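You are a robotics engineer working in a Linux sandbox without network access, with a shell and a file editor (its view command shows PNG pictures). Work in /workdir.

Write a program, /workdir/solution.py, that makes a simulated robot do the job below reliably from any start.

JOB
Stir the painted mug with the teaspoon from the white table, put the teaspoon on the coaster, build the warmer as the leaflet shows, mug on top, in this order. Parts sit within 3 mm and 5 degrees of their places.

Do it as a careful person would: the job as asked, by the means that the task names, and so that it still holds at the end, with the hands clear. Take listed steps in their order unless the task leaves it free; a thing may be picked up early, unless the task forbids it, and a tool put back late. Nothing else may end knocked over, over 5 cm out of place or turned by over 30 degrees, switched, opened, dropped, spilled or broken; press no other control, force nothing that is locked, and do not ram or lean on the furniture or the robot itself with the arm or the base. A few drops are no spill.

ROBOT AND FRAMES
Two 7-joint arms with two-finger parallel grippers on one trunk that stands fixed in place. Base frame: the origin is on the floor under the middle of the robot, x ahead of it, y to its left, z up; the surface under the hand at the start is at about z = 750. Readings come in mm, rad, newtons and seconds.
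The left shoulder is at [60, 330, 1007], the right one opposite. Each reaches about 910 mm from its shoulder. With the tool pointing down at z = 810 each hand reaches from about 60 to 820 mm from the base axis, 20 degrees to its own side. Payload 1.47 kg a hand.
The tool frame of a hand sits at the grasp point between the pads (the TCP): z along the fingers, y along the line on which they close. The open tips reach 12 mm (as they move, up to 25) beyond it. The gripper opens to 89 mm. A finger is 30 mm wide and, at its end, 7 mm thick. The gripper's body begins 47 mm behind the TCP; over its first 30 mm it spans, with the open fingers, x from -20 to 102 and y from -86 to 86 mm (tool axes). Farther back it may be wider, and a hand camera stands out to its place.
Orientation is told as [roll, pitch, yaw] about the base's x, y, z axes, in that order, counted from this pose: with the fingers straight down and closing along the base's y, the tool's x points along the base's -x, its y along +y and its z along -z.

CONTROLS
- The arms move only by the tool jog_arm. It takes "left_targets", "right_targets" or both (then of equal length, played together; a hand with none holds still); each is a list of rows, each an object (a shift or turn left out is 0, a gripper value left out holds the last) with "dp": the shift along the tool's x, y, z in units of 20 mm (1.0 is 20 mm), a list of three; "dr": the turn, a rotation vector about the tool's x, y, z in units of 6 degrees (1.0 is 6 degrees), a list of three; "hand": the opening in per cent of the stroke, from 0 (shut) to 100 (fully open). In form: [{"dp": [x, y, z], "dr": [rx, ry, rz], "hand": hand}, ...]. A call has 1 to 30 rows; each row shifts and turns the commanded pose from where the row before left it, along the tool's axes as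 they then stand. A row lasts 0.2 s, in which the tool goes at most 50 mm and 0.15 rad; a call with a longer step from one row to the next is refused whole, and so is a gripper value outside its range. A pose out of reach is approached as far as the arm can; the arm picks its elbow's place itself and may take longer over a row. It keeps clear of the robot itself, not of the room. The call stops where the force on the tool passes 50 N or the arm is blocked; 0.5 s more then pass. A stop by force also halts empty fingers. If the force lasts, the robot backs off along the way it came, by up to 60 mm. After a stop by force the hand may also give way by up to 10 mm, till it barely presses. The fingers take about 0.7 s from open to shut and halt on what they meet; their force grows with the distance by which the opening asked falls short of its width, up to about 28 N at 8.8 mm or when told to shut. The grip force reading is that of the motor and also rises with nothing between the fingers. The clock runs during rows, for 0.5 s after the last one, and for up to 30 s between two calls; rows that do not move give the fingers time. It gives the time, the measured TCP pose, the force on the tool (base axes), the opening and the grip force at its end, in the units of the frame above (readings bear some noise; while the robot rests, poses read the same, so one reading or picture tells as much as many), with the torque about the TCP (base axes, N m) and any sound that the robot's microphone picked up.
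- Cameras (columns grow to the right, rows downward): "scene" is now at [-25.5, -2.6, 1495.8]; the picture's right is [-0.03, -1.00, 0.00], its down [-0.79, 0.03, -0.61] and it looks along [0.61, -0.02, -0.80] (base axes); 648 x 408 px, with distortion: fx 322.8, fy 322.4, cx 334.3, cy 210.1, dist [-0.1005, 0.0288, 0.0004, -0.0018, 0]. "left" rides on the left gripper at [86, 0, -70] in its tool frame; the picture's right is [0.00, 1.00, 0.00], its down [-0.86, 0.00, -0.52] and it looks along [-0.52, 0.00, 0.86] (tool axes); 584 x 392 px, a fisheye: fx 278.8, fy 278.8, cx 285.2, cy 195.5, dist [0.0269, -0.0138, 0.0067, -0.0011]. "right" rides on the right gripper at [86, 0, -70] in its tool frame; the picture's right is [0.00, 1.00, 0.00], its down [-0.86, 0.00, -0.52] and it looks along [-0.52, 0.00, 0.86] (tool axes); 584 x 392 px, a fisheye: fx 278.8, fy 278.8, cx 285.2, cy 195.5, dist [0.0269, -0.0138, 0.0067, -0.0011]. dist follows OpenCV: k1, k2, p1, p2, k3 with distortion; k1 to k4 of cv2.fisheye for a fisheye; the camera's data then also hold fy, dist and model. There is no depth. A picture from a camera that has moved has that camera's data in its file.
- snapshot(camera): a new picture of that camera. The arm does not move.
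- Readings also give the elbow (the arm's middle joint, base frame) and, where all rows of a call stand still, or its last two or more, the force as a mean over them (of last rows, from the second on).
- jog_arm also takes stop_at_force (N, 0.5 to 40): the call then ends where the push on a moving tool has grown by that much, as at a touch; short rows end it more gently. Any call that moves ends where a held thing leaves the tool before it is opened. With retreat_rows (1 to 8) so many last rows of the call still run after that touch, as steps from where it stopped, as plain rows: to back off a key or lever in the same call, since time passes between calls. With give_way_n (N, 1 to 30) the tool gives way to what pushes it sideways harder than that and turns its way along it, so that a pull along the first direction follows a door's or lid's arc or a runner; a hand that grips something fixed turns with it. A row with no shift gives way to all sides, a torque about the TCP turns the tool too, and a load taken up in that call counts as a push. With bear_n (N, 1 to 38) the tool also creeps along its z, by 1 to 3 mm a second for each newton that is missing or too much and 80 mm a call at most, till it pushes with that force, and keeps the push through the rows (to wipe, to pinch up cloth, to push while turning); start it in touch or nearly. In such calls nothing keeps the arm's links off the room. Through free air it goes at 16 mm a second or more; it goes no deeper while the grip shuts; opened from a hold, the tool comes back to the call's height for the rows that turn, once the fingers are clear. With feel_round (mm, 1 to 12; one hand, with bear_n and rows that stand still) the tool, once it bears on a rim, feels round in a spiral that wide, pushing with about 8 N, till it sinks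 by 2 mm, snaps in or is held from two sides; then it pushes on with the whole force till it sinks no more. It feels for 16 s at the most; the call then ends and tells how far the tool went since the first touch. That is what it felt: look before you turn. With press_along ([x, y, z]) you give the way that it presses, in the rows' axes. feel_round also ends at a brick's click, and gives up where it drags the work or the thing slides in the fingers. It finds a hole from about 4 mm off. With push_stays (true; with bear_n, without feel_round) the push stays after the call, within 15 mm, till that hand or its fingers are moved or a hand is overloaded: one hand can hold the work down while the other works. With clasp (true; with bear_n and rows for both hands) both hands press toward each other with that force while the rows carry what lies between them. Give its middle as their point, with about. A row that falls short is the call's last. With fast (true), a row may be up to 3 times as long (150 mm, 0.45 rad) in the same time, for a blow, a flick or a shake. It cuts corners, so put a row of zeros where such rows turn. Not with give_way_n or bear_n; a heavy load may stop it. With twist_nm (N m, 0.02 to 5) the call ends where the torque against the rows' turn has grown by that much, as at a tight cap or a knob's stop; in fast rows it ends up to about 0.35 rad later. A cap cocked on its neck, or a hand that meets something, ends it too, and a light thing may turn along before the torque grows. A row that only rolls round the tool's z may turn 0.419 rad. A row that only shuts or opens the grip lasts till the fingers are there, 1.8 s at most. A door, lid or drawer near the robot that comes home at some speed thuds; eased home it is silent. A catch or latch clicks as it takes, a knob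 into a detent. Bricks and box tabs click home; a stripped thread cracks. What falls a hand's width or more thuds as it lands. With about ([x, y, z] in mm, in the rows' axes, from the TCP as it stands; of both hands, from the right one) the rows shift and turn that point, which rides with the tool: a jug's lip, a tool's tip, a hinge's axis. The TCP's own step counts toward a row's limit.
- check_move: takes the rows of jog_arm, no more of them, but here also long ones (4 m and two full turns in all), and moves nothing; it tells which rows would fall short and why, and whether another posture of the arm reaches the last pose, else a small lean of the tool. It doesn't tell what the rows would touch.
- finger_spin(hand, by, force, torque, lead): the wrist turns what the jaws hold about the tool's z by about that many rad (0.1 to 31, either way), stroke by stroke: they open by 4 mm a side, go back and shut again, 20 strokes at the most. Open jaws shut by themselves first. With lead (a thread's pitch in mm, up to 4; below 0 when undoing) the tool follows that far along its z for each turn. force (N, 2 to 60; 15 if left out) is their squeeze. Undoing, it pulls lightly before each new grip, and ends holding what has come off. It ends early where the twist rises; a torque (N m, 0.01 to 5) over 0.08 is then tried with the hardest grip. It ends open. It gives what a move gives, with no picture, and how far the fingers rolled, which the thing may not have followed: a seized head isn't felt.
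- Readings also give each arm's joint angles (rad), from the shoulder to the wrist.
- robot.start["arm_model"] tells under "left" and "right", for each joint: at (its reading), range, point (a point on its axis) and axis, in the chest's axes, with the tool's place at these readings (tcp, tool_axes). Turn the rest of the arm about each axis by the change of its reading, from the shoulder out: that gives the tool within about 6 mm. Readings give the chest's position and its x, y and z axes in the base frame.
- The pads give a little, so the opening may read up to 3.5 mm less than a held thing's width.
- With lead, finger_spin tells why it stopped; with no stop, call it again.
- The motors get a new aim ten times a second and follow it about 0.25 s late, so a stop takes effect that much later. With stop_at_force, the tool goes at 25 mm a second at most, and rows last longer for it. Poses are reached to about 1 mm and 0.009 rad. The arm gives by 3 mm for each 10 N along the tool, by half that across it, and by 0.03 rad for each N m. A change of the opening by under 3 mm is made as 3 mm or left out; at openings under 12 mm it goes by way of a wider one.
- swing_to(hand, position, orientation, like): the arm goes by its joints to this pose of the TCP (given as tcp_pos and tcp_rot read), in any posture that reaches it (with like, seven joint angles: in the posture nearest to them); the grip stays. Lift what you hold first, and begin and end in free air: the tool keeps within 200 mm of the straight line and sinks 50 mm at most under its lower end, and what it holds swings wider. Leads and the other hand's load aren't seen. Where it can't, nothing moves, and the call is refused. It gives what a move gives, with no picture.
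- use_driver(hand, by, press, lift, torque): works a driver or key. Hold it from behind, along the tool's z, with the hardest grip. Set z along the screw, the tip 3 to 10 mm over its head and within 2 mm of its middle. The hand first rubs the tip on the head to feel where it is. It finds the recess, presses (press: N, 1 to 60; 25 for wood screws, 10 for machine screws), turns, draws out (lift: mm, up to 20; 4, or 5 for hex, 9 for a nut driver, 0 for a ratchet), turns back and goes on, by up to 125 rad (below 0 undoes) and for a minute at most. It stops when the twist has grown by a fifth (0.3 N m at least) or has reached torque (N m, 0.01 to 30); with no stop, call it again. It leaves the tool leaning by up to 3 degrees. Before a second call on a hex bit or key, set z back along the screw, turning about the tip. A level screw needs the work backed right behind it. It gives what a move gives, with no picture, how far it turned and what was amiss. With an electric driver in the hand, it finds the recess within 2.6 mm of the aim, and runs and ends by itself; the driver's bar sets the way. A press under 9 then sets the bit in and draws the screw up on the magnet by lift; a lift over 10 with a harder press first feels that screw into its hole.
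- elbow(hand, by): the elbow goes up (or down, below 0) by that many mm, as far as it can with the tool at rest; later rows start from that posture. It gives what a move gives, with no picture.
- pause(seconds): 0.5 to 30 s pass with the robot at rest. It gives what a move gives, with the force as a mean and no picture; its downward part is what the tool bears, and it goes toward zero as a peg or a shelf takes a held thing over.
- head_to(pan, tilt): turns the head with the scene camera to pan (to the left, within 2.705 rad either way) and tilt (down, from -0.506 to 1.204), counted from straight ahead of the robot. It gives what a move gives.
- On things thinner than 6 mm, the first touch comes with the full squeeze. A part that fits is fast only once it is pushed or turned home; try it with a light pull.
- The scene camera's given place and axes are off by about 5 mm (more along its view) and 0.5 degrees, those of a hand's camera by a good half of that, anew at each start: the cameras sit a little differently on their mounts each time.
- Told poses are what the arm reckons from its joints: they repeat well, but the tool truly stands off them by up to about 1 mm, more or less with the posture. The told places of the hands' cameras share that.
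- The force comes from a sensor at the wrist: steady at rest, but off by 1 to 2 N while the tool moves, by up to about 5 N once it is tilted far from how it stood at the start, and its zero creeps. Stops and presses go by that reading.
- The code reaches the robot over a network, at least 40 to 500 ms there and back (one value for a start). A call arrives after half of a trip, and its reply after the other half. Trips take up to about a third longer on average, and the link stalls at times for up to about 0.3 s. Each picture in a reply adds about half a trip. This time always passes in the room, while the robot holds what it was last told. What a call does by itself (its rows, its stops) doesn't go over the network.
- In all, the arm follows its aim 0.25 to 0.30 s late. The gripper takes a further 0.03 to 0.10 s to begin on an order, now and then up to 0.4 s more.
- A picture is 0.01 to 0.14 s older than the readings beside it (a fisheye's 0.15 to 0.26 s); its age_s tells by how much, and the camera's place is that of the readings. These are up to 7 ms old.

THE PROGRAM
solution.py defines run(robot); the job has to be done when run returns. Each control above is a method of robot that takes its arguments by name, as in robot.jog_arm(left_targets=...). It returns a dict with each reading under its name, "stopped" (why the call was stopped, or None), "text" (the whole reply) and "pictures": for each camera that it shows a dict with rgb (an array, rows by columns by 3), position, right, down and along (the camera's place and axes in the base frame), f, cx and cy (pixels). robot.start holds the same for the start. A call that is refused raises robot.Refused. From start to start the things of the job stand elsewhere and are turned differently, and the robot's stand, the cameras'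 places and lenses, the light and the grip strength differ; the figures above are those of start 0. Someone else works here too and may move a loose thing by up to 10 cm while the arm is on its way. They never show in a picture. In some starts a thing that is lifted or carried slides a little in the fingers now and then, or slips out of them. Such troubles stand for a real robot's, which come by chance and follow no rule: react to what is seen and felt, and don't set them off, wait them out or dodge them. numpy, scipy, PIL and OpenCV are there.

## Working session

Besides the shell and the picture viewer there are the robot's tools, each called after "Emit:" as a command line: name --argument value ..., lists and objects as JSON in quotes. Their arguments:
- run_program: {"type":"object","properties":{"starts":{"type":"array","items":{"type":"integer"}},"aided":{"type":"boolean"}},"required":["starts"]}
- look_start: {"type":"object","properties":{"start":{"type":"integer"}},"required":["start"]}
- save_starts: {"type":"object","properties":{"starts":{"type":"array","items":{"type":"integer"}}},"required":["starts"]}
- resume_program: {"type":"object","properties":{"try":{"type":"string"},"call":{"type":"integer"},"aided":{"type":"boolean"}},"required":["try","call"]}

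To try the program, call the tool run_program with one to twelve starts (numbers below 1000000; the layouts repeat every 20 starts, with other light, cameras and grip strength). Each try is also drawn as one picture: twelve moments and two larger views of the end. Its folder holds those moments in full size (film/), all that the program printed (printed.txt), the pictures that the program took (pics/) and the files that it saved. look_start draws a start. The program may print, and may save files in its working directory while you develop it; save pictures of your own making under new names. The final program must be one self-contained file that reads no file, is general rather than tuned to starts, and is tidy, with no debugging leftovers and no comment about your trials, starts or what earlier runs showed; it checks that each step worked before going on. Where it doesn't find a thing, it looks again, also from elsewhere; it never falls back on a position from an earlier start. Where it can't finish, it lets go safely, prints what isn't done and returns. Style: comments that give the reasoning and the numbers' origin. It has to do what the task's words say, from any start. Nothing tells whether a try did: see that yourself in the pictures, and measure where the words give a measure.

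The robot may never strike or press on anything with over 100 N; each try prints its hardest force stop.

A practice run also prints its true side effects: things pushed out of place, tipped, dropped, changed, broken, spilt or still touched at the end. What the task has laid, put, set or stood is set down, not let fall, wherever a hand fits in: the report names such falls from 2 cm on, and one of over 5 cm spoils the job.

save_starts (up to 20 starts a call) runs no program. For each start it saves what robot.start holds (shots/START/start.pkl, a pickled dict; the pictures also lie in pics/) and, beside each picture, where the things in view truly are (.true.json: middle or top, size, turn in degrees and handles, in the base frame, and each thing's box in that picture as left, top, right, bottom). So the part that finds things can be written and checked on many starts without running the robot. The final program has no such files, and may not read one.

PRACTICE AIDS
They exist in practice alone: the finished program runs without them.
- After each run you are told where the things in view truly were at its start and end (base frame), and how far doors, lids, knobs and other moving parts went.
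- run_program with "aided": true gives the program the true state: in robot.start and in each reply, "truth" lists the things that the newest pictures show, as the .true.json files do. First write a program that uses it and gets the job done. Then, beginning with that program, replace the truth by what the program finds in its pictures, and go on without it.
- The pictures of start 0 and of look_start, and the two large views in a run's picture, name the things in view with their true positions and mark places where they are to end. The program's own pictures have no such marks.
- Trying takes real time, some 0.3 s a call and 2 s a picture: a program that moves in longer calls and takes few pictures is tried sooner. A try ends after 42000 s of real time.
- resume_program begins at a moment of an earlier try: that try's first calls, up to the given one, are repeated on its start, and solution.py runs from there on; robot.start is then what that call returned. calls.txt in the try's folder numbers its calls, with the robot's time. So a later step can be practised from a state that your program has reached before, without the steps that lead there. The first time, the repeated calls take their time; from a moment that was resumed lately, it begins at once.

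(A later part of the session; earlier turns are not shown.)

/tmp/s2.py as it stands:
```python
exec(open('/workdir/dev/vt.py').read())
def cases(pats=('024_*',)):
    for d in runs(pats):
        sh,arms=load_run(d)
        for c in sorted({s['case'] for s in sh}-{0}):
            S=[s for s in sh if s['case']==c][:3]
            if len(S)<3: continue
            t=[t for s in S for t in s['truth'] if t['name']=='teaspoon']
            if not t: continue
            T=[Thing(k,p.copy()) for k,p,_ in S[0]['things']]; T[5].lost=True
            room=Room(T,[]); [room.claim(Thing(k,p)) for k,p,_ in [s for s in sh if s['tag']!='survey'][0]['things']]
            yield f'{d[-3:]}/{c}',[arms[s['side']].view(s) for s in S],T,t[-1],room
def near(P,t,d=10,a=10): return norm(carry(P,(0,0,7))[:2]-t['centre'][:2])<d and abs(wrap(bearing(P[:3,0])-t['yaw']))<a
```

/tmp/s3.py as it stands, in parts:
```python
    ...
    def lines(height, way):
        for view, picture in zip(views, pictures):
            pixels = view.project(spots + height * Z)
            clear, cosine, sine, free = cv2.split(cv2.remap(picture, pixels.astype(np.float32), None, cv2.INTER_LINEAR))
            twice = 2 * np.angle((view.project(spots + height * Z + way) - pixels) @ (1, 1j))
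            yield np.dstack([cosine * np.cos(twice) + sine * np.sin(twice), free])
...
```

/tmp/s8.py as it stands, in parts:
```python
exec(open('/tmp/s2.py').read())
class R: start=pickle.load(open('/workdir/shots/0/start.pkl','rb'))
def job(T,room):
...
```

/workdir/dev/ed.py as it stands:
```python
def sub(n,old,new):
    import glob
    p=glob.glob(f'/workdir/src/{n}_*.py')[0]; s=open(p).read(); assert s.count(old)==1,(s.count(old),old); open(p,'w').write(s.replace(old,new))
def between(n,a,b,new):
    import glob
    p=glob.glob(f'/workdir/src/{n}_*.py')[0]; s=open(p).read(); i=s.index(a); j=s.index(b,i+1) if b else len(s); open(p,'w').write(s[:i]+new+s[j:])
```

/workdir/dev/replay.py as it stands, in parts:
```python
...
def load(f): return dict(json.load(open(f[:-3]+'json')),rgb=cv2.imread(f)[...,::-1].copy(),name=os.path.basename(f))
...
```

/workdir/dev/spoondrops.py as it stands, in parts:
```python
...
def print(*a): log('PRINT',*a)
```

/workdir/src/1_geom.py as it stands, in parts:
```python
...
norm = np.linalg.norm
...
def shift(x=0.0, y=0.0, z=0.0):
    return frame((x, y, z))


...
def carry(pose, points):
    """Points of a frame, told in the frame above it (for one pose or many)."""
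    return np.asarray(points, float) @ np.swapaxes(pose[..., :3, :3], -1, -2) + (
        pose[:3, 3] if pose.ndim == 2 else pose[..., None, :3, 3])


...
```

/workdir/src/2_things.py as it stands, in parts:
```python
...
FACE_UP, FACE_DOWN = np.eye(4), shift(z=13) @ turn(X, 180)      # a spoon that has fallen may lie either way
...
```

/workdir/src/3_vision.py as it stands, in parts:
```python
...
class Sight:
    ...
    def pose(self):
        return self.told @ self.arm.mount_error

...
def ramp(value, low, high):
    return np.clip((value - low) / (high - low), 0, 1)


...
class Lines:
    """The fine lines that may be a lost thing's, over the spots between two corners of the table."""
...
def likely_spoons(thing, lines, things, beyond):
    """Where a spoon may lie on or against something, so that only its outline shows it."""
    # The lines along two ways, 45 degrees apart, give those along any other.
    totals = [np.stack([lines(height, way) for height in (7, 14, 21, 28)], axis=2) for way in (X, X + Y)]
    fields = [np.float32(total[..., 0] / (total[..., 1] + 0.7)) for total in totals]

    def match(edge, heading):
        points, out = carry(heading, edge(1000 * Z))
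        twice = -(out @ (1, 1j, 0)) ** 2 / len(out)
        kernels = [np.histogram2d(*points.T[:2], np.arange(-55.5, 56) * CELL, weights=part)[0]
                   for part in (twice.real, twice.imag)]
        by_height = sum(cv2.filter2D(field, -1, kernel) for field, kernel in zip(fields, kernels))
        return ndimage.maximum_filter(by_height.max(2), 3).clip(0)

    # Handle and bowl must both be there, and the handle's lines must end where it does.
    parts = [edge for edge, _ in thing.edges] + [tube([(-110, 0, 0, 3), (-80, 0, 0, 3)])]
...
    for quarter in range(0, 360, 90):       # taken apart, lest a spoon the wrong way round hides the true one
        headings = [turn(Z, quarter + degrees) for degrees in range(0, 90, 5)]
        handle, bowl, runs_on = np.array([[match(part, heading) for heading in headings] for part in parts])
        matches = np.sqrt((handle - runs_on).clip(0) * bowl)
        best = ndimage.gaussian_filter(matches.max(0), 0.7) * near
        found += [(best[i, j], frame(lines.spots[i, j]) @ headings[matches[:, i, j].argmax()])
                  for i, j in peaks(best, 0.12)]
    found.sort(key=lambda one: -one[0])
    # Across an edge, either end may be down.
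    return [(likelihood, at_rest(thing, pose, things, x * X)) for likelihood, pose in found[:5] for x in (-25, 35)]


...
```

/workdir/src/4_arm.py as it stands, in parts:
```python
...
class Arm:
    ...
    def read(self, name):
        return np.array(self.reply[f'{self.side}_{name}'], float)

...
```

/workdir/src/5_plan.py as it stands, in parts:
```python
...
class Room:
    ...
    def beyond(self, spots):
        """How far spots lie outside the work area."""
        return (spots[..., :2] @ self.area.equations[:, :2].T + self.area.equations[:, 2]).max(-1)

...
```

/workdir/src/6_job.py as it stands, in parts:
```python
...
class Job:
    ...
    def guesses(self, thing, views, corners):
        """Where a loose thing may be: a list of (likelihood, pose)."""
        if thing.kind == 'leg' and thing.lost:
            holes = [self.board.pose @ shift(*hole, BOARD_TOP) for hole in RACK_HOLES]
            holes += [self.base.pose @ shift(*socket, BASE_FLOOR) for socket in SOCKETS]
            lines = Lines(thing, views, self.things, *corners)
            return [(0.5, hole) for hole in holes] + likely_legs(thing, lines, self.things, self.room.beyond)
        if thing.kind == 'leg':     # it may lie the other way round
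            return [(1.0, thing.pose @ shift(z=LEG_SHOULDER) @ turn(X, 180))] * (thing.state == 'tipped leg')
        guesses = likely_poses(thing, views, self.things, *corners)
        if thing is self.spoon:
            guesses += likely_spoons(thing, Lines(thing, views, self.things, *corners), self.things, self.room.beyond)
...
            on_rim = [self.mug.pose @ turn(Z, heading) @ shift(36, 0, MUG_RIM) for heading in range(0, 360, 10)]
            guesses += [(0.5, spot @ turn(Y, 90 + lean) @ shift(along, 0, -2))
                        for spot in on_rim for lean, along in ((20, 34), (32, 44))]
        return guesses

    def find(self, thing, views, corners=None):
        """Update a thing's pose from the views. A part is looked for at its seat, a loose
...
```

```bash
cd /workdir && python3 - <<'E'
exec(open('dev/ed.py').read())
sub(3,"    near, found = beyond(lines.spots) < 60, []\n","    near, found = ramp(beyond(lines.spots), 60, -30), []       # round the work area there is much clutter\n")
sub(3,"in found[:4] for x in (-25, 35)","in found[:5] for x in (-25, 35)")
between(6,"        if thing is self.spoon:\n            guesses += likely_spoons","            on_rim = [","""        if thing is self.spoon:
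            guesses += likely_spoons(thing, Lines(thing, views, self.things, *corners), self.things, self.room.beyond)
        if thing is self.spoon and thing.lost:      # it may also lie face down, or lean on the rim inside the mug
            guesses = [(likelihood - doubt, pose @ face) for likelihood, pose in guesses if likelihood > 0.12
                       for face, doubt in ((FACE_UP, 0), (FACE_DOWN, 0.1))]
""")
E
cat > /tmp/s6.py <<'E'
exec(open('/tmp/s2.py').read())
class R: start=pickle.load(open('/workdir/shots/0/start.pkl','rb'))
for name,V,T,t,room in cases(sys.argv[1:]):
    J=Job(R)
    for a,b in zip(J.things,T): a.pose=b.pose
    J.room.area=room.area; th=J.spoon; th.lost=True; th.pose=shift(30,50)@th.pose; ok=J.find(th,V); e=carry(th.pose,(0,0,7))-t["centre"]
    print(f'{name} '+(f'{norm(e[:2]):.0f},{e[2]:.0f}'+' DOWN'*int(th.pose[2,2]<-.7) if ok else 'MISS'),end=' | ',flush=True)
E
cat dev/survey_test.py; export OMP_NUM_THREADS=1 OPENBLAS_NUM_THREADS=1; (timeout 570 python3 /tmp/s6.py '024_*16[3-6]' > /tmp/o1 2>&1 &  (timeout 570 python3 /tmp/s6.py '024_*16[7-9]' '024_*171';  timeout 200 python3 /tmp/s8.py b) > /tmp/o2 2>&1; wait); cat /tmp/o1 /tmp/o2
```

```text
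exec(open('/workdir/dev/vt.py').read())
R=collections.defaultdict(list); t0=time.time()
for d in runs(sys.argv[1:]):
    sh,arms=load_run(d); S=[s for s in sh if s['tag']=='survey'][:6]; vs=[arms[s['side']].view(s) for s in S]
    TT={t.kind:t for s in S for t in true_things(s)}; J=Job.__new__(Job); _A=Arm; Arm=lambda *a:0; J.__init__(None); Arm=_A
    for th in J.on_table:
        ok=J.find(th,vs,WHOLE_TABLE); k=th.kind
        if k not in TT: continue
        e=norm(carry(th.pose,MID[k])-TT[k].centre); n={'base':4}.get(k,1); dy=wrap((bearing(th.pose[:3,0])-bearing(TT[k].pose[:3,0]))*n)/n*(k not in('coaster','tea light')); dt=angle(th.pose[:3,2],Z)-TT[k].tilt
        R[k].append((e,abs(dy),abs(dt)))
        if not ok or e>4.5 or abs(dy)>5 or abs(dt)>6: print(d[-12:],k,ok,np.array([e,dy,dt]))
for k in R: print(k,len(R[k]),np.median(R[k],0),np.max(R[k],0))
print(time.time()-t0)
163/1 1,1 | 164/1 3,3 | 164/2 1,0 | 164/3 2,1 | 164/4 2,2 | 165/1 3,-0 | 165/2 3,1 | 165/3 1,3 | 165/4 1,5 | 165/5 3,-0 | 165/6 3,1 | 165/7 1,4 | 165/8 2,4 | 166/1 3,3 | 166/2 1,1 | 166/3 2,2 | 166/4 1,1 | 166/5 2,2 | 166/6 1,2 | 166/7 1,3 | 166/8 1,-0 | 167/1 2,2 | 167/2 2,3 | 167/3 3,1 | 167/4 2,1 | 167/5 1,6 | 167/6 4,3 | 167/7 2,2 | 167/8 3,1 | 168/1 2,1 | 168/2 2,1 | 168/3 1,0 | 168/4 2,0 | 169/1 2,0 | 169/2 2,2 | 169/3 2,1 | 169/4 1,3 | 169/5 1,2 | 169/6 2,-2 | 169/7 1,0 | 169/8 1,3 | 171/1 3,1 DOWN | 171/2 0,-4 | 119 True tipped teaspoon [10.4   6.72 -2.47] [0.19 0.14 0.11]
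120 True tipped teaspoon [ 4.54  4.75 -6.61] [0.21 0.16 0.2 ]
121 True tipped teaspoon [ 5.01 -5.21 -6.31] [0.21 0.19 0.14]
122 True tipped teaspoon [ 0.59  5.29 -6.33] [0.22 0.17 0.14]
123 True tipped teaspoon [ 3.07 -1.26 -7.96] [0.11 0.23 0.18]
125 True tipped teaspoon [ -1.84   2.79 -10.51] [0.12 0.19 0.17]
126 True tipped teaspoon [ 0.4   2.28 -5.59] [0.22 0.13 0.07]
```

```bash
cd /workdir && ls && ls src dev old && wc -l src/*.py solution.py && cat dev/build.sh
```

```text
dev
log.txt
old
pics
runs
shots
solution.py
src
start0
view
dev:
D
G
L
M
base0.py
base1.py
build.sh
cam.py
curve.py
data.py
dropset.py
dry.py
ed.py
endcheck.py
exp.py
faults.py
final.py
foot.py
inject.py
job_aided.py
log.sh
mont.py
plantest.py
replay.py
short.py
spoondrops.py
summ.py
survey_test.py
vt.py

old:
1_geom.py
2_things.py
4_arm.py
5_plan.py
src_016
src_019
src_020
src_021
src_021b
src_022
src_023
src_023pre

src:
1_geom.py
2_things.py
3_vision.py
4_arm.py
5_plan.py
6_job.py
   123 src/1_geom.py
   348 src/2_things.py
   407 src/3_vision.py
   239 src/4_arm.py
   262 src/5_plan.py
   395 src/6_job.py
  1691 solution.py
  3465 total
#!/bin/bash
# build.sh final | build.sh dev [extra python files or 'code' ...]
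cd /workdir; cat src/*.py > solution.py
[ "$1" = final ] && exit
cat dev/foot.py >> solution.py; shift
for x in "$@"; do if [ -f "$x" ]; then cat "$x"; else echo "$x"; fi >> solution.py; done
```

```bash
cd /workdir && cat src/1_geom.py src/2_things.py
```

```text
"""Stir the mug, lay the teaspoon on the coaster, build the mug warmer.

The leaflet's steps: (1) the base, (2) the tea light into its pocket, (3) four
legs, pins up, into its sockets, (4) the grate, tabs up, onto the pins, (5) the
mug onto the middle of the grate, its handle running the way the tabs run.

Things are found by colour in top views and then measured by fitting their
edges in the hand cameras' pictures. For every thing that is carried, the arm,
the grip and the final turn are chosen together, by reach and by clearance.
Lengths are in mm, angles in degrees, forces in N; poses are 4 x 4 matrices.
"""
import collections
import contextlib
import copy
import functools
import itertools

import cv2
import numpy as np
from scipy import ndimage
from scipy.interpolate import CubicSpline
from scipy.spatial import ConvexHull
from scipy.spatial.transform import Rotation

TABLE = 750.0
X, Y, Z = np.eye(3)
inv = np.linalg.inv
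norm = np.linalg.norm


class Trouble(Exception):
    """A step went wrong; it may be tried again after a fresh look."""


# ------------------------------------------------------------------ geometry

def frame(position=(0, 0, 0), axes=None):
    pose = np.eye(4)
    pose[:3, 3] = position
    if axes is not None:
        pose[:3, :3] = axes
    return pose


def shift(x=0.0, y=0.0, z=0.0):
    return frame((x, y, z))


def turn(axis, degrees):
    return frame(axes=Rotation.from_rotvec(axis * degrees, degrees=True).as_matrix())


def carry(pose, points):
    """Points of a frame, told in the frame above it (for one pose or many)."""
    return np.asarray(points, float) @ np.swapaxes(pose[..., :3, :3], -1, -2) + (
        pose[:3, 3] if pose.ndim == 2 else pose[..., None, :3, 3])


def wrap(degrees):
    return (degrees + 180) % 360 - 180


def bearing(vector):
    return np.degrees(np.arctan2(vector[1], vector[0]))


def unit(vectors):
    return vectors / (norm(vectors, axis=-1, keepdims=True) + 1e-9)


def dot(a, b):
    return np.sum(a * b, axis=-1)


def angle(a, b):
    return np.degrees(np.arccos(np.clip(dot(unit(a), unit(b)), -1, 1)))


def gap(a, b):
    """Distance and angle between two poses."""
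    return (norm(a[:3, 3] - b[:3, 3]),
            np.degrees(Rotation.from_matrix(a[:3, :3].T @ b[:3, :3]).magnitude()))


def unlikeness(poses, pose):
    """One measure for both, for many poses: a degree counts like 3 mm."""
    return norm((poses - pose) * (120, 120, 120, 1), axis=(1, 2))


def raised(pose, height):
    return shift(z=height) @ pose


def at_least(pose, points, height):
    """The pose, raised if need be until none of its points is under a height."""
    return raised(pose, max(0, height - carry(pose, points)[:, 2].min()))


def aim(heading, tilt):
    """The tool pointing down, its camera on the side `heading`; `tilt` swings
    the fingers to that side, which brings the camera on top."""
    return turn(Z, heading) @ turn(Y, -tilt) @ np.diag([1.0, -1.0, -1.0, 1.0])


def heading_of(pose):
    return bearing(pose[:3, 1]) + 90


def line(start, end, step=40.0, spin=7.5, long_way=False):
    """Poses after `start` up to `end`, within a row's limits (50 mm, 8.6 deg).
    Heading and tilt change apart, so that a level load stays level."""
    swing = wrap(heading_of(end) - heading_of(start))
    if long_way:
        swing -= np.copysign(360, swing)
    rest = Rotation.from_matrix((inv(start) @ turn(Z, -swing) @ end)[:3, :3]).as_rotvec(degrees=True)
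    way = end[:3, 3] - start[:3, 3]
    count = max(1, int(np.ceil(max(norm(way) / step, (abs(swing) + norm(rest)) / spin) - 1e-6)))
    part = np.arange(1, count + 1)[:, None] / count
    poses = np.tile(np.eye(4), (count, 1, 1))
    poses[:, :3, 3] = start[:3, 3] + part * way
    poses[:, :3, :3] = (Rotation.from_rotvec(part * swing * Z, degrees=True).as_matrix() @ start[:3, :3]
                        @ Rotation.from_rotvec(part * rest, degrees=True).as_matrix())
    return list(poses)


# -------------------------------------------------------------------- shapes

def corner(a, b):
    """Signed distance from a right-angled corner, given those from its sides."""
    return np.hypot(np.maximum(a, 0), np.maximum(b, 0)) + np.minimum(np.maximum(a, b), 0)


def spokes(count):
    around = np.arange(count) * 2 * np.pi / count
    return np.outer(np.cos(around), X) + np.outer(np.sin(around), Y)


class Box:
    """A block, given by its ranges along x, y and z."""

    def __init__(self, xs, ys, zs):
        ranges = np.array([xs, ys, zs], float)
        self.middle, self.half = ranges.mean(1), np.ptp(ranges, axis=1) / 2

    def girth(self, step):
        """Points round it at half its height, and the normals there."""
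        points, normals = [], []
        for out, along in ((X, Y), (-X, Y), (Y, X), (-Y, X)):
            for part in np.linspace(-1, 1, int(2 * self.half @ along / step) + 2):
                points.append(self.middle + (out + part * along) * self.half)
                normals.append(out)
        return np.array(points), np.array(normals)

    def skin(self, step):
        levels = np.linspace(-1, 1, int(2 * self.half[2] / step) + 2) * self.half[2]
        ring = np.vstack([self.girth(step)[0], self.middle])
        return np.unique(np.vstack([ring + level * Z for level in levels]), axis=0)

    def beside(self, own):
        return corner(abs(own[..., 0]) - self.half[0], abs(own[..., 1]) - self.half[1])

    def distance(self, points):
        own = points - self.middle
        return corner(self.beside(own), abs(own[..., 2]) - self.half[2])

    def blocks(self, starts, ways, margin):
        """Which of the straight ways lead through it."""
        own, half = starts - self.middle, self.half + margin
        ends = (np.array([-half, half])[:, None] - own) / (ways + 1e-9)
        enter, leave = np.maximum(ends.min(0).max(1), 0), np.minimum(ends.max(0).min(1), 1)
        nearest = np.clip(-dot(own[:, :2], ways[:, :2]) / (dot(ways[:, :2], ways[:, :2]) + 1e-9), enter, leave)
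        return (enter < leave) & (self.beside(own + nearest[:, None] * ways) < margin + 0.01)


class Disc(Box):
    """An upright cylinder."""

    def __init__(self, radius, zs, x=0.0, y=0.0):
        super().__init__((x - radius, x + radius), (y - radius, y + radius), zs)

    def girth(self, step):
        normals = spokes(max(12, int(2 * np.pi * self.half[0] / step)))
        return self.middle + self.half[0] * normals, normals

    def beside(self, own):
        return np.hypot(own[..., 0], own[..., 1]) - self.half[0]


class Cup(Disc):
    """A cylinder that is hollow down to the drink's surface."""

    def __init__(self, radius, height, level):
        super().__init__(radius, (0, height))
        self.hollow = Disc(radius - 3, (level, 3 * height))

    def distance(self, points):
        return np.maximum(super().distance(points), -self.hollow.distance(points))

    def blocks(self, starts, ways, margin):
        at_rim = starts + ways * (2 * self.half[2] - starts[:, 2:]) / (ways[:, 2:] + 1e-9)
        return super().blocks(starts, ways, margin) & (self.hollow.distance(np.array([starts, at_rim])) > 0).any(0)


# An edge is a function of the eye's place. It gives points on the edge and, for
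# each, the way out of the shape, at right angles to the line of sight.

def outwards(points, tangents, normals, eye):
    across = unit(np.cross(tangents, points - eye))
    return points, across * np.sign(dot(across, normals))[:, None]


def rim(shape, step=2.0):
    """The edge round a shape's top face."""
    points, normals = shape.girth(step)
    return lambda eye: outwards(points + shape.half * Z, np.cross(Z, normals), normals, eye)


def outline(shape, step=3.0, ends=(Z, -Z)):
    """The edges between a face that the eye sees and one that it doesn't."""
    ring, normals = shape.girth(step)
    edges = [(point + end * shape.half, normal, end) for point, normal in zip(ring, normals) for end in ends]
    if not isinstance(shape, Disc):
        edges += [(shape.middle + (a + b) * shape.half + level * Z, a, b) for a in (X, -X) for b in (Y, -Y)
                  for level in np.arange(step / 2 - shape.half[2], shape.half[2], step)]
    points, one, other = map(np.array, zip(*edges))

    def seen_from(eye):
        on = dot(one, eye - points) * dot(other, eye - points) < 0
        return outwards(points[on], np.cross(one, other)[on], (one + other)[on], eye)
    return seen_from


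def silhouette(*shapes):
    """The outline of several shapes together, without what lies before or behind another."""
    edges = [outline(shape) for shape in shapes]

    def seen_from(eye):
        points, out = map(np.vstack, zip(*(edge(eye) for edge in edges)))
        rays = points + out - eye
        free = ~np.any([shape.blocks(eye + 2 * rays, -2 * rays, 0) for shape in shapes], axis=0)
        return points[free], out[free]
    return seen_from


def tube(stations, step=2.0, flat=1.0):
    """Both sides of a rod through stations (x, y, z, radius); it is round, or flattened except along y."""
    stations, squash = np.array(stations, float), np.array([flat, 1, flat])
    run = np.append(0, np.cumsum(norm(np.diff(stations[:, :3], axis=0), axis=1)))
    rod = np.array([np.interp(np.arange(step / 2, run[-1], step), run, column) for column in stations.T]).T

    def seen_from(eye):
        across = np.cross(unit(np.gradient(rod[:, :3], axis=0)), unit(rod[:, :3] - eye))
        keep = np.diff(np.cumsum(norm(across, axis=1)).round(), prepend=0) > 0     # fewer where seen end on
        out = np.vstack([unit(across[keep]), -unit(across[keep])])
        both = np.tile(rod[keep], (2, 1))
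        return both[:, :3] + both[:, 3:] * squash * unit(squash * out), out
    return seen_from


def loop(half, step=2.0):
    """A smooth closed edge, given by points of its half with y >= 0, from +x to -x."""
    half = np.array(half, float)
    corners = np.vstack([half, half[-2::-1] * (1, -1, 1)])
    run = np.append(0, np.cumsum(norm(np.diff(corners, axis=0), axis=1)))
    curve, at = CubicSpline(run, corners, bc_type='periodic'), np.arange(0, run[-1], step)
    return lambda eye: outwards(curve(at), curve(at, 1), np.cross(curve(at, 1), Z), eye)


# -------------------------------------------------------------------- things
# Sizes were measured in rectified close-ups. A thing's frame has its origin in
# the middle of its underside, z up; x points to the spoon's bowl, to the mug's
# handle, along the grate's tabs, and on the board from the rack to the grate.

SOCKETS = [(43, 43), (43, -43), (-43, -43), (-43, 43)]      # also the grate's holes
VENTS = [(0, 0), (20, 0), (-20, 0), (0, 20), (0, -20)]
RACK_HOLES = [(-88, 6), (-88, 42), (-48, 6), (-48, 42)]
BASE_TOP, BASE_FLOOR = 18.0, 4.0    # the pocket and the sockets are equally deep
BOARD_TOP, RACK_TOP, RAIL_TOP = 8.0, 24.0, 16.0
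LEG_SHOULDER, LEG_TOP = 62.0, 70.0
PLATE = 3.0                         # the grate's thickness
COASTER_TOP = 6.0
MUG_RIM, DRINK_LEVEL = 103.0, 75.0
MUG_HANDLE = [(46, 0, 90.5, 6.1), (55, 0, 90.5, 6), (65.3, 0, 86.3, 5.9), (71, 0, 75.5, 5.9), (74, 0, 63, 5.6)]
SPOON_HANDLE = np.array([(-68, 0, 1, 3.7), (-48, 0, 1.8, 3.9), (-20, 0, 7.5, 2.4), (10, 0, 12.5, 1.3),
                         (24, 0, 11, 1.7)])
BOWL = np.array([47.0, 0.0, 6.0])   # middle of the spoon's bowl, 23 mm behind its tip
FACE_UP, FACE_DOWN = np.eye(4), shift(z=13) @ turn(X, 180)      # a spoon that has fallen may lie either way

SOLIDS = {
    'teaspoon': [Box((-70, 30), (-3.5, 3.5), (0, 12)), Disc(14, (0, 12), 44), Disc(11, (0, 12), 59)],
    'mug': [Cup(40.5, MUG_RIM, DRINK_LEVEL - 1), Box((38, 78), (-7, 7), (25, 97))],
    'coaster': [Disc(50, (0, COASTER_TOP))],
    'base': [Box((-56, 56), (-56, 56), (0, BASE_TOP))],
    'board': [Box((-105, 105), (-60, 60), (0, BOARD_TOP)), Box((-101, -35), (-8, 56), (BOARD_TOP, RACK_TOP))]
             + [Box((-5, 95), (y - 4, y + 4), (BOARD_TOP, RAIL_TOP)) for y in (25, -25)],
    'tea light': [Disc(19, (0, 21))],
    'leg': [Disc(6, (0, LEG_SHOULDER)), Disc(2.5, (LEG_SHOULDER, LEG_TOP))],
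    'grate': [Box((-55, 55), (-55, 55), (0, PLATE))] + [Box((-30, 30), (52 * y, 55 * y), (0, 18)) for y in (1, -1)],
}
TALL = ('mug', 'leg', 'teaspoon')

# How the inside of an edge differs from its outside: weights for red, green and
# blue. Polished metal and through holes may differ in any way.
DARK, LIGHT, EITHER = (-0.3, -0.4, -0.3), (0.3, 0.4, 0.3), None
WARM, BLUE, BROWN, CREAM = (1, 0, -1), (-1, 0, 1), (0.3, -0.3, -1), (2.5, 1, -1.5)
BLACK = (-0.9, -0.1, 0)     # against wood, it shows in the red

EDGES = {   # where they differ from the solids, it is by bevels
    'teaspoon': [(tube(SPOON_HANDLE), EITHER),
                 (loop([(69.5, 0, 11), (63, 8.7, 11), (45, 13.8, 9.5), (31, 8.5, 10), (27, 0, 10)], 1), EITHER)],
    'mug': [(tube([(*(39.5 * spoke[:2]), 102, 1.4) for spoke in spokes(90)], 4), BLUE),
            (outline(Disc(39.2, (5.5, MUG_RIM)), 2, [-Z]), LIGHT),
            (tube(MUG_HANDLE, 1.5, 0.68), EITHER), (tube(MUG_HANDLE[2:], 1, 0.68), BLUE)],
    'coaster': [(outline(Disc(49.6, (1, 5))), WARM)],
    'base': [(outline(Box((-55.7, 55.7), (-55.7, 55.7), (1.8, BASE_TOP))), BROWN),
             (rim(Disc(20, (0, BASE_TOP)), 3), DARK)]
            + [(rim(Disc(6.15, (0, BASE_TOP), *socket), 1.2), DARK) for socket in SOCKETS],
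    'board': [(outline(Box((-104.5, 104.5), (-58.5, 59.5), (0, 7)), 5), DARK), (outline(SOLIDS['board'][1], 2), WARM)],
    'tea light': [(rim(Disc(18.8, (0, 21)), 1.2), CREAM)],
    # A standing leg's foot counts only against something darker, or a socket's far rim would pass for it.
    'leg': [(tube([(0, 0, 1, 6), (0, 0, 61, 6)], 3), EITHER), (tube([(0, 0, 62, 2.5), (0, 0, 69, 2.5)], 1), EITHER),
            (outline(Disc(6, (0.7, 61.5)), 0.7, [Z]), EITHER), (outline(Disc(6, (0.7, 61.5)), 0.7, [-Z]), LIGHT),
            (outline(Disc(2.5, (62, 69.3)), 0.7), EITHER)],
    'tipped leg': [(tube([(0, 0, 1, 6), (0, 0, 61, 6)], 3), EITHER), (outline(Disc(6, (0.3, 61.7)), 1.5), EITHER),
                   (tube([(0, 0, 63, 2.3), (0, 0, 69, 2)], 0.5), EITHER),
                   (outline(Disc(2, (62, 69.5)), 0.5, [Z]), EITHER)],
    'grate': [(silhouette(Box((-54.6, 54.6), (-54.6, 54.6), (0, PLATE)),
                          *[Box((-29.6, 29.6), (52.4 * y, 54.6 * y), (0, 18)) for y in (1, -1)]), BLACK)]
             + [(rim(Disc(3.9, (0, PLATE / 2), *hole)), EITHER) for hole in SOCKETS]
             + [(rim(Disc(4.5, (0, PLATE / 2), *hole)), EITHER) for hole in VENTS],
}


class Thing:
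    """A thing and where it is believed to be. It rides along with its parent:
    the board or base it sits in, or the hand that holds it. Until it has been
    seen it is kept far behind the robot, out of sight and out of the way."""

    def __init__(self, kind, pose=shift(x=-5000), parent=None, solids=None, edges=None):
        self.kind, self.local, self.parent = kind, pose, parent
        self.solids, self.usual_edges = solids or SOLIDS.get(kind), edges or EDGES.get(kind)
        self.lost = False       # then its pose only tells where to begin the search
        self.settled = False    # seen to sit in its place, so its height and tilt are known

    @property
    def pose(self):
        return self.local if self.parent is None else self.parent.pose @ self.local

    @pose.setter
    def pose(self, pose):
        self.local = pose if self.parent is None else inv(self.parent.pose) @ pose

    @property
    def place(self):
        return self.pose[:3, 3]

    @property
    def top(self):
        return carry(self.pose, self.skin)[:, 2].max()

    @property
    def state(self):
        """Its kind, and whether it is far from the way that it usually stands or lies."""
        tipped = self.kind in ('leg', 'teaspoon') and abs(self.pose[2, 2]) < 0.7
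        return f'tipped {self.kind}' if tipped else self.kind

    @property
    def edges(self):
        return EDGES.get(self.state, self.usual_edges)

    def skin(self):
        """Points on its surface, in its own frame."""
        return np.vstack([solid.skin(20) for solid in self.solids])

    def ride_on(self, parent):
        pose = self.pose
        self.parent = parent
        self.pose = pose

    def lose(self):
        self.ride_on(None)
        self.lost, self.settled = True, False

    def settle(self, seat):
        """Keep the measured shift and turn, but take height and tilt from its seat."""
        turned = turn(Z, bearing(self.local[:3, 0]) - bearing(seat[:3, 0])) @ seat
        self.local = frame((*self.local[:2, 3], seat[2, 3]), turned[:3, :3])
        self.settled = True

    def has_left(self, pose):
        """Whether it is farther from a pose than measuring errs."""
        return np.greater(gap(pose, self.pose), (6, 8) if self.state == self.kind else (15, 20)).any()

    def distance(self, points):
        """How far points of the base frame are from it (below 0: inside)."""
        own = carry(inv(self.pose), points)
        return np.min([solid.distance(own) for solid in self.solids], axis=0)

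    def hides(self, points, eye, margin):
        own = carry(inv(self.pose), np.vstack([eye, points]))
        return np.any([solid.blocks(own[1:], own[0] - own[1:], margin) for solid in self.solids], axis=0)


def ground(points, things):
    """The height of what lies under each point: the table, or something flat on it."""
    height = np.full(points.shape[:-1], TABLE)
    for thing in things:
        if thing.kind not in TALL:
            own = carry(inv(thing.pose), points)
            for solid in thing.solids:
                top = thing.place[2] + solid.middle[2] + solid.half[2]
                height = np.maximum(height, top * (solid.beside(own - solid.middle) < -1))
    return height


def at_rest(thing, pose, things, weight=None):
    """How a thing comes to lie from a pose: with its middle, or the point `weight`, as low as
    it can, if need be across an edge."""
    middle = frame(carry(pose, thing.skin.mean(0) if weight is None else weight))
    tilts = np.array([(x, y, 0) for x in range(-24, 25, 6) for y in range(-24, 25, 6) if np.hypot(x, y) < 26])
    poses = middle @ np.array([turn(tilt, 1) for tilt in tilts]) @ inv(middle) @ pose
    skins = carry(poses, np.vstack([solid.skin(6) for solid in thing.solids]))
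    lifts = (ground(skins, [other for other in things if other is not thing]) - skins[..., 2]).max(1)
    best = np.argmin(lifts + norm(tilts, axis=1) / 30)
    return raised(poses[best], lifts[best])


# ---------------------------------------------------------------------- hand

STROKE = 89.0


def tip_reach(opening):
    """How far the tips stand beyond the TCP (felt against the table)."""
    return np.interp(opening, [0, 25, 40, 60, 81, 89], [25, 25.2, 24.4, 21.7, 15.5, 12.7])


def fingers(opening):
    half, tip = opening / 2, tip_reach(opening)
    return [Box((-15, 15), (side * half, side * (half + thick)), (tip - 50, tip - short))
            for thick, short in ((7, 0), (14, 15)) for side in (1, -1)]


def finger_edges(opening):
    """The edges of the open fingers that their own camera sees against the table."""
    runs = [((15, 7.6, -14), (15, 7.6, -3.5), Y), ((15, 2.5, -2), (15, 6, -2), Z),            # the finger's end
            ((11, 0, -2.1), (-11, 0, -2.1), -Y), ((-14.1, 0, -6), (-14.1, 0, -32), -Y)]         # its pad
    one = np.array([(point + (0, opening / 2, tip_reach(opening)), np.subtract(b, a), out)
                    for a, b, out in runs for point in np.linspace(a, b, 12)])
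    return lambda eye: outwards(*np.vstack([one, one * (1, -1, 1)]).swapaxes(0, 1), eye)


def knuckles(opening):
    """The links from the fingers to the gripper's body, and that body's front."""
    half, root = opening / 2, tip_reach(opening) - 36
    return [Box((-15, 15), (side * inner, side * outer), (-62, reach)) for side in (1, -1)
            for inner, outer, reach in ((half + 5, half + 24, root), (half + 15, 53 + 0.36 * opening, root - 14))
            ] + [Box((-34, 34), (-50, 50), (-150, -75)), Box((-21, 21), (-50, 50), (-75, -47))]


@functools.lru_cache
def finger_points(opening):
    return np.vstack([part.skin(13) for part in fingers(opening)])


@functools.lru_cache
def body_points(opening):
    """The hand behind its fingers, as measured in the other hand's pictures."""
    back, camera = Box((-56, -36), (-25, 25), (-118, -72)), Box((78, 108), (-13, 13), (-92, -62))
    return np.vstack([part.skin(35) for part in knuckles(opening) + [back, camera, Disc(48, (-280, -180))]])
```

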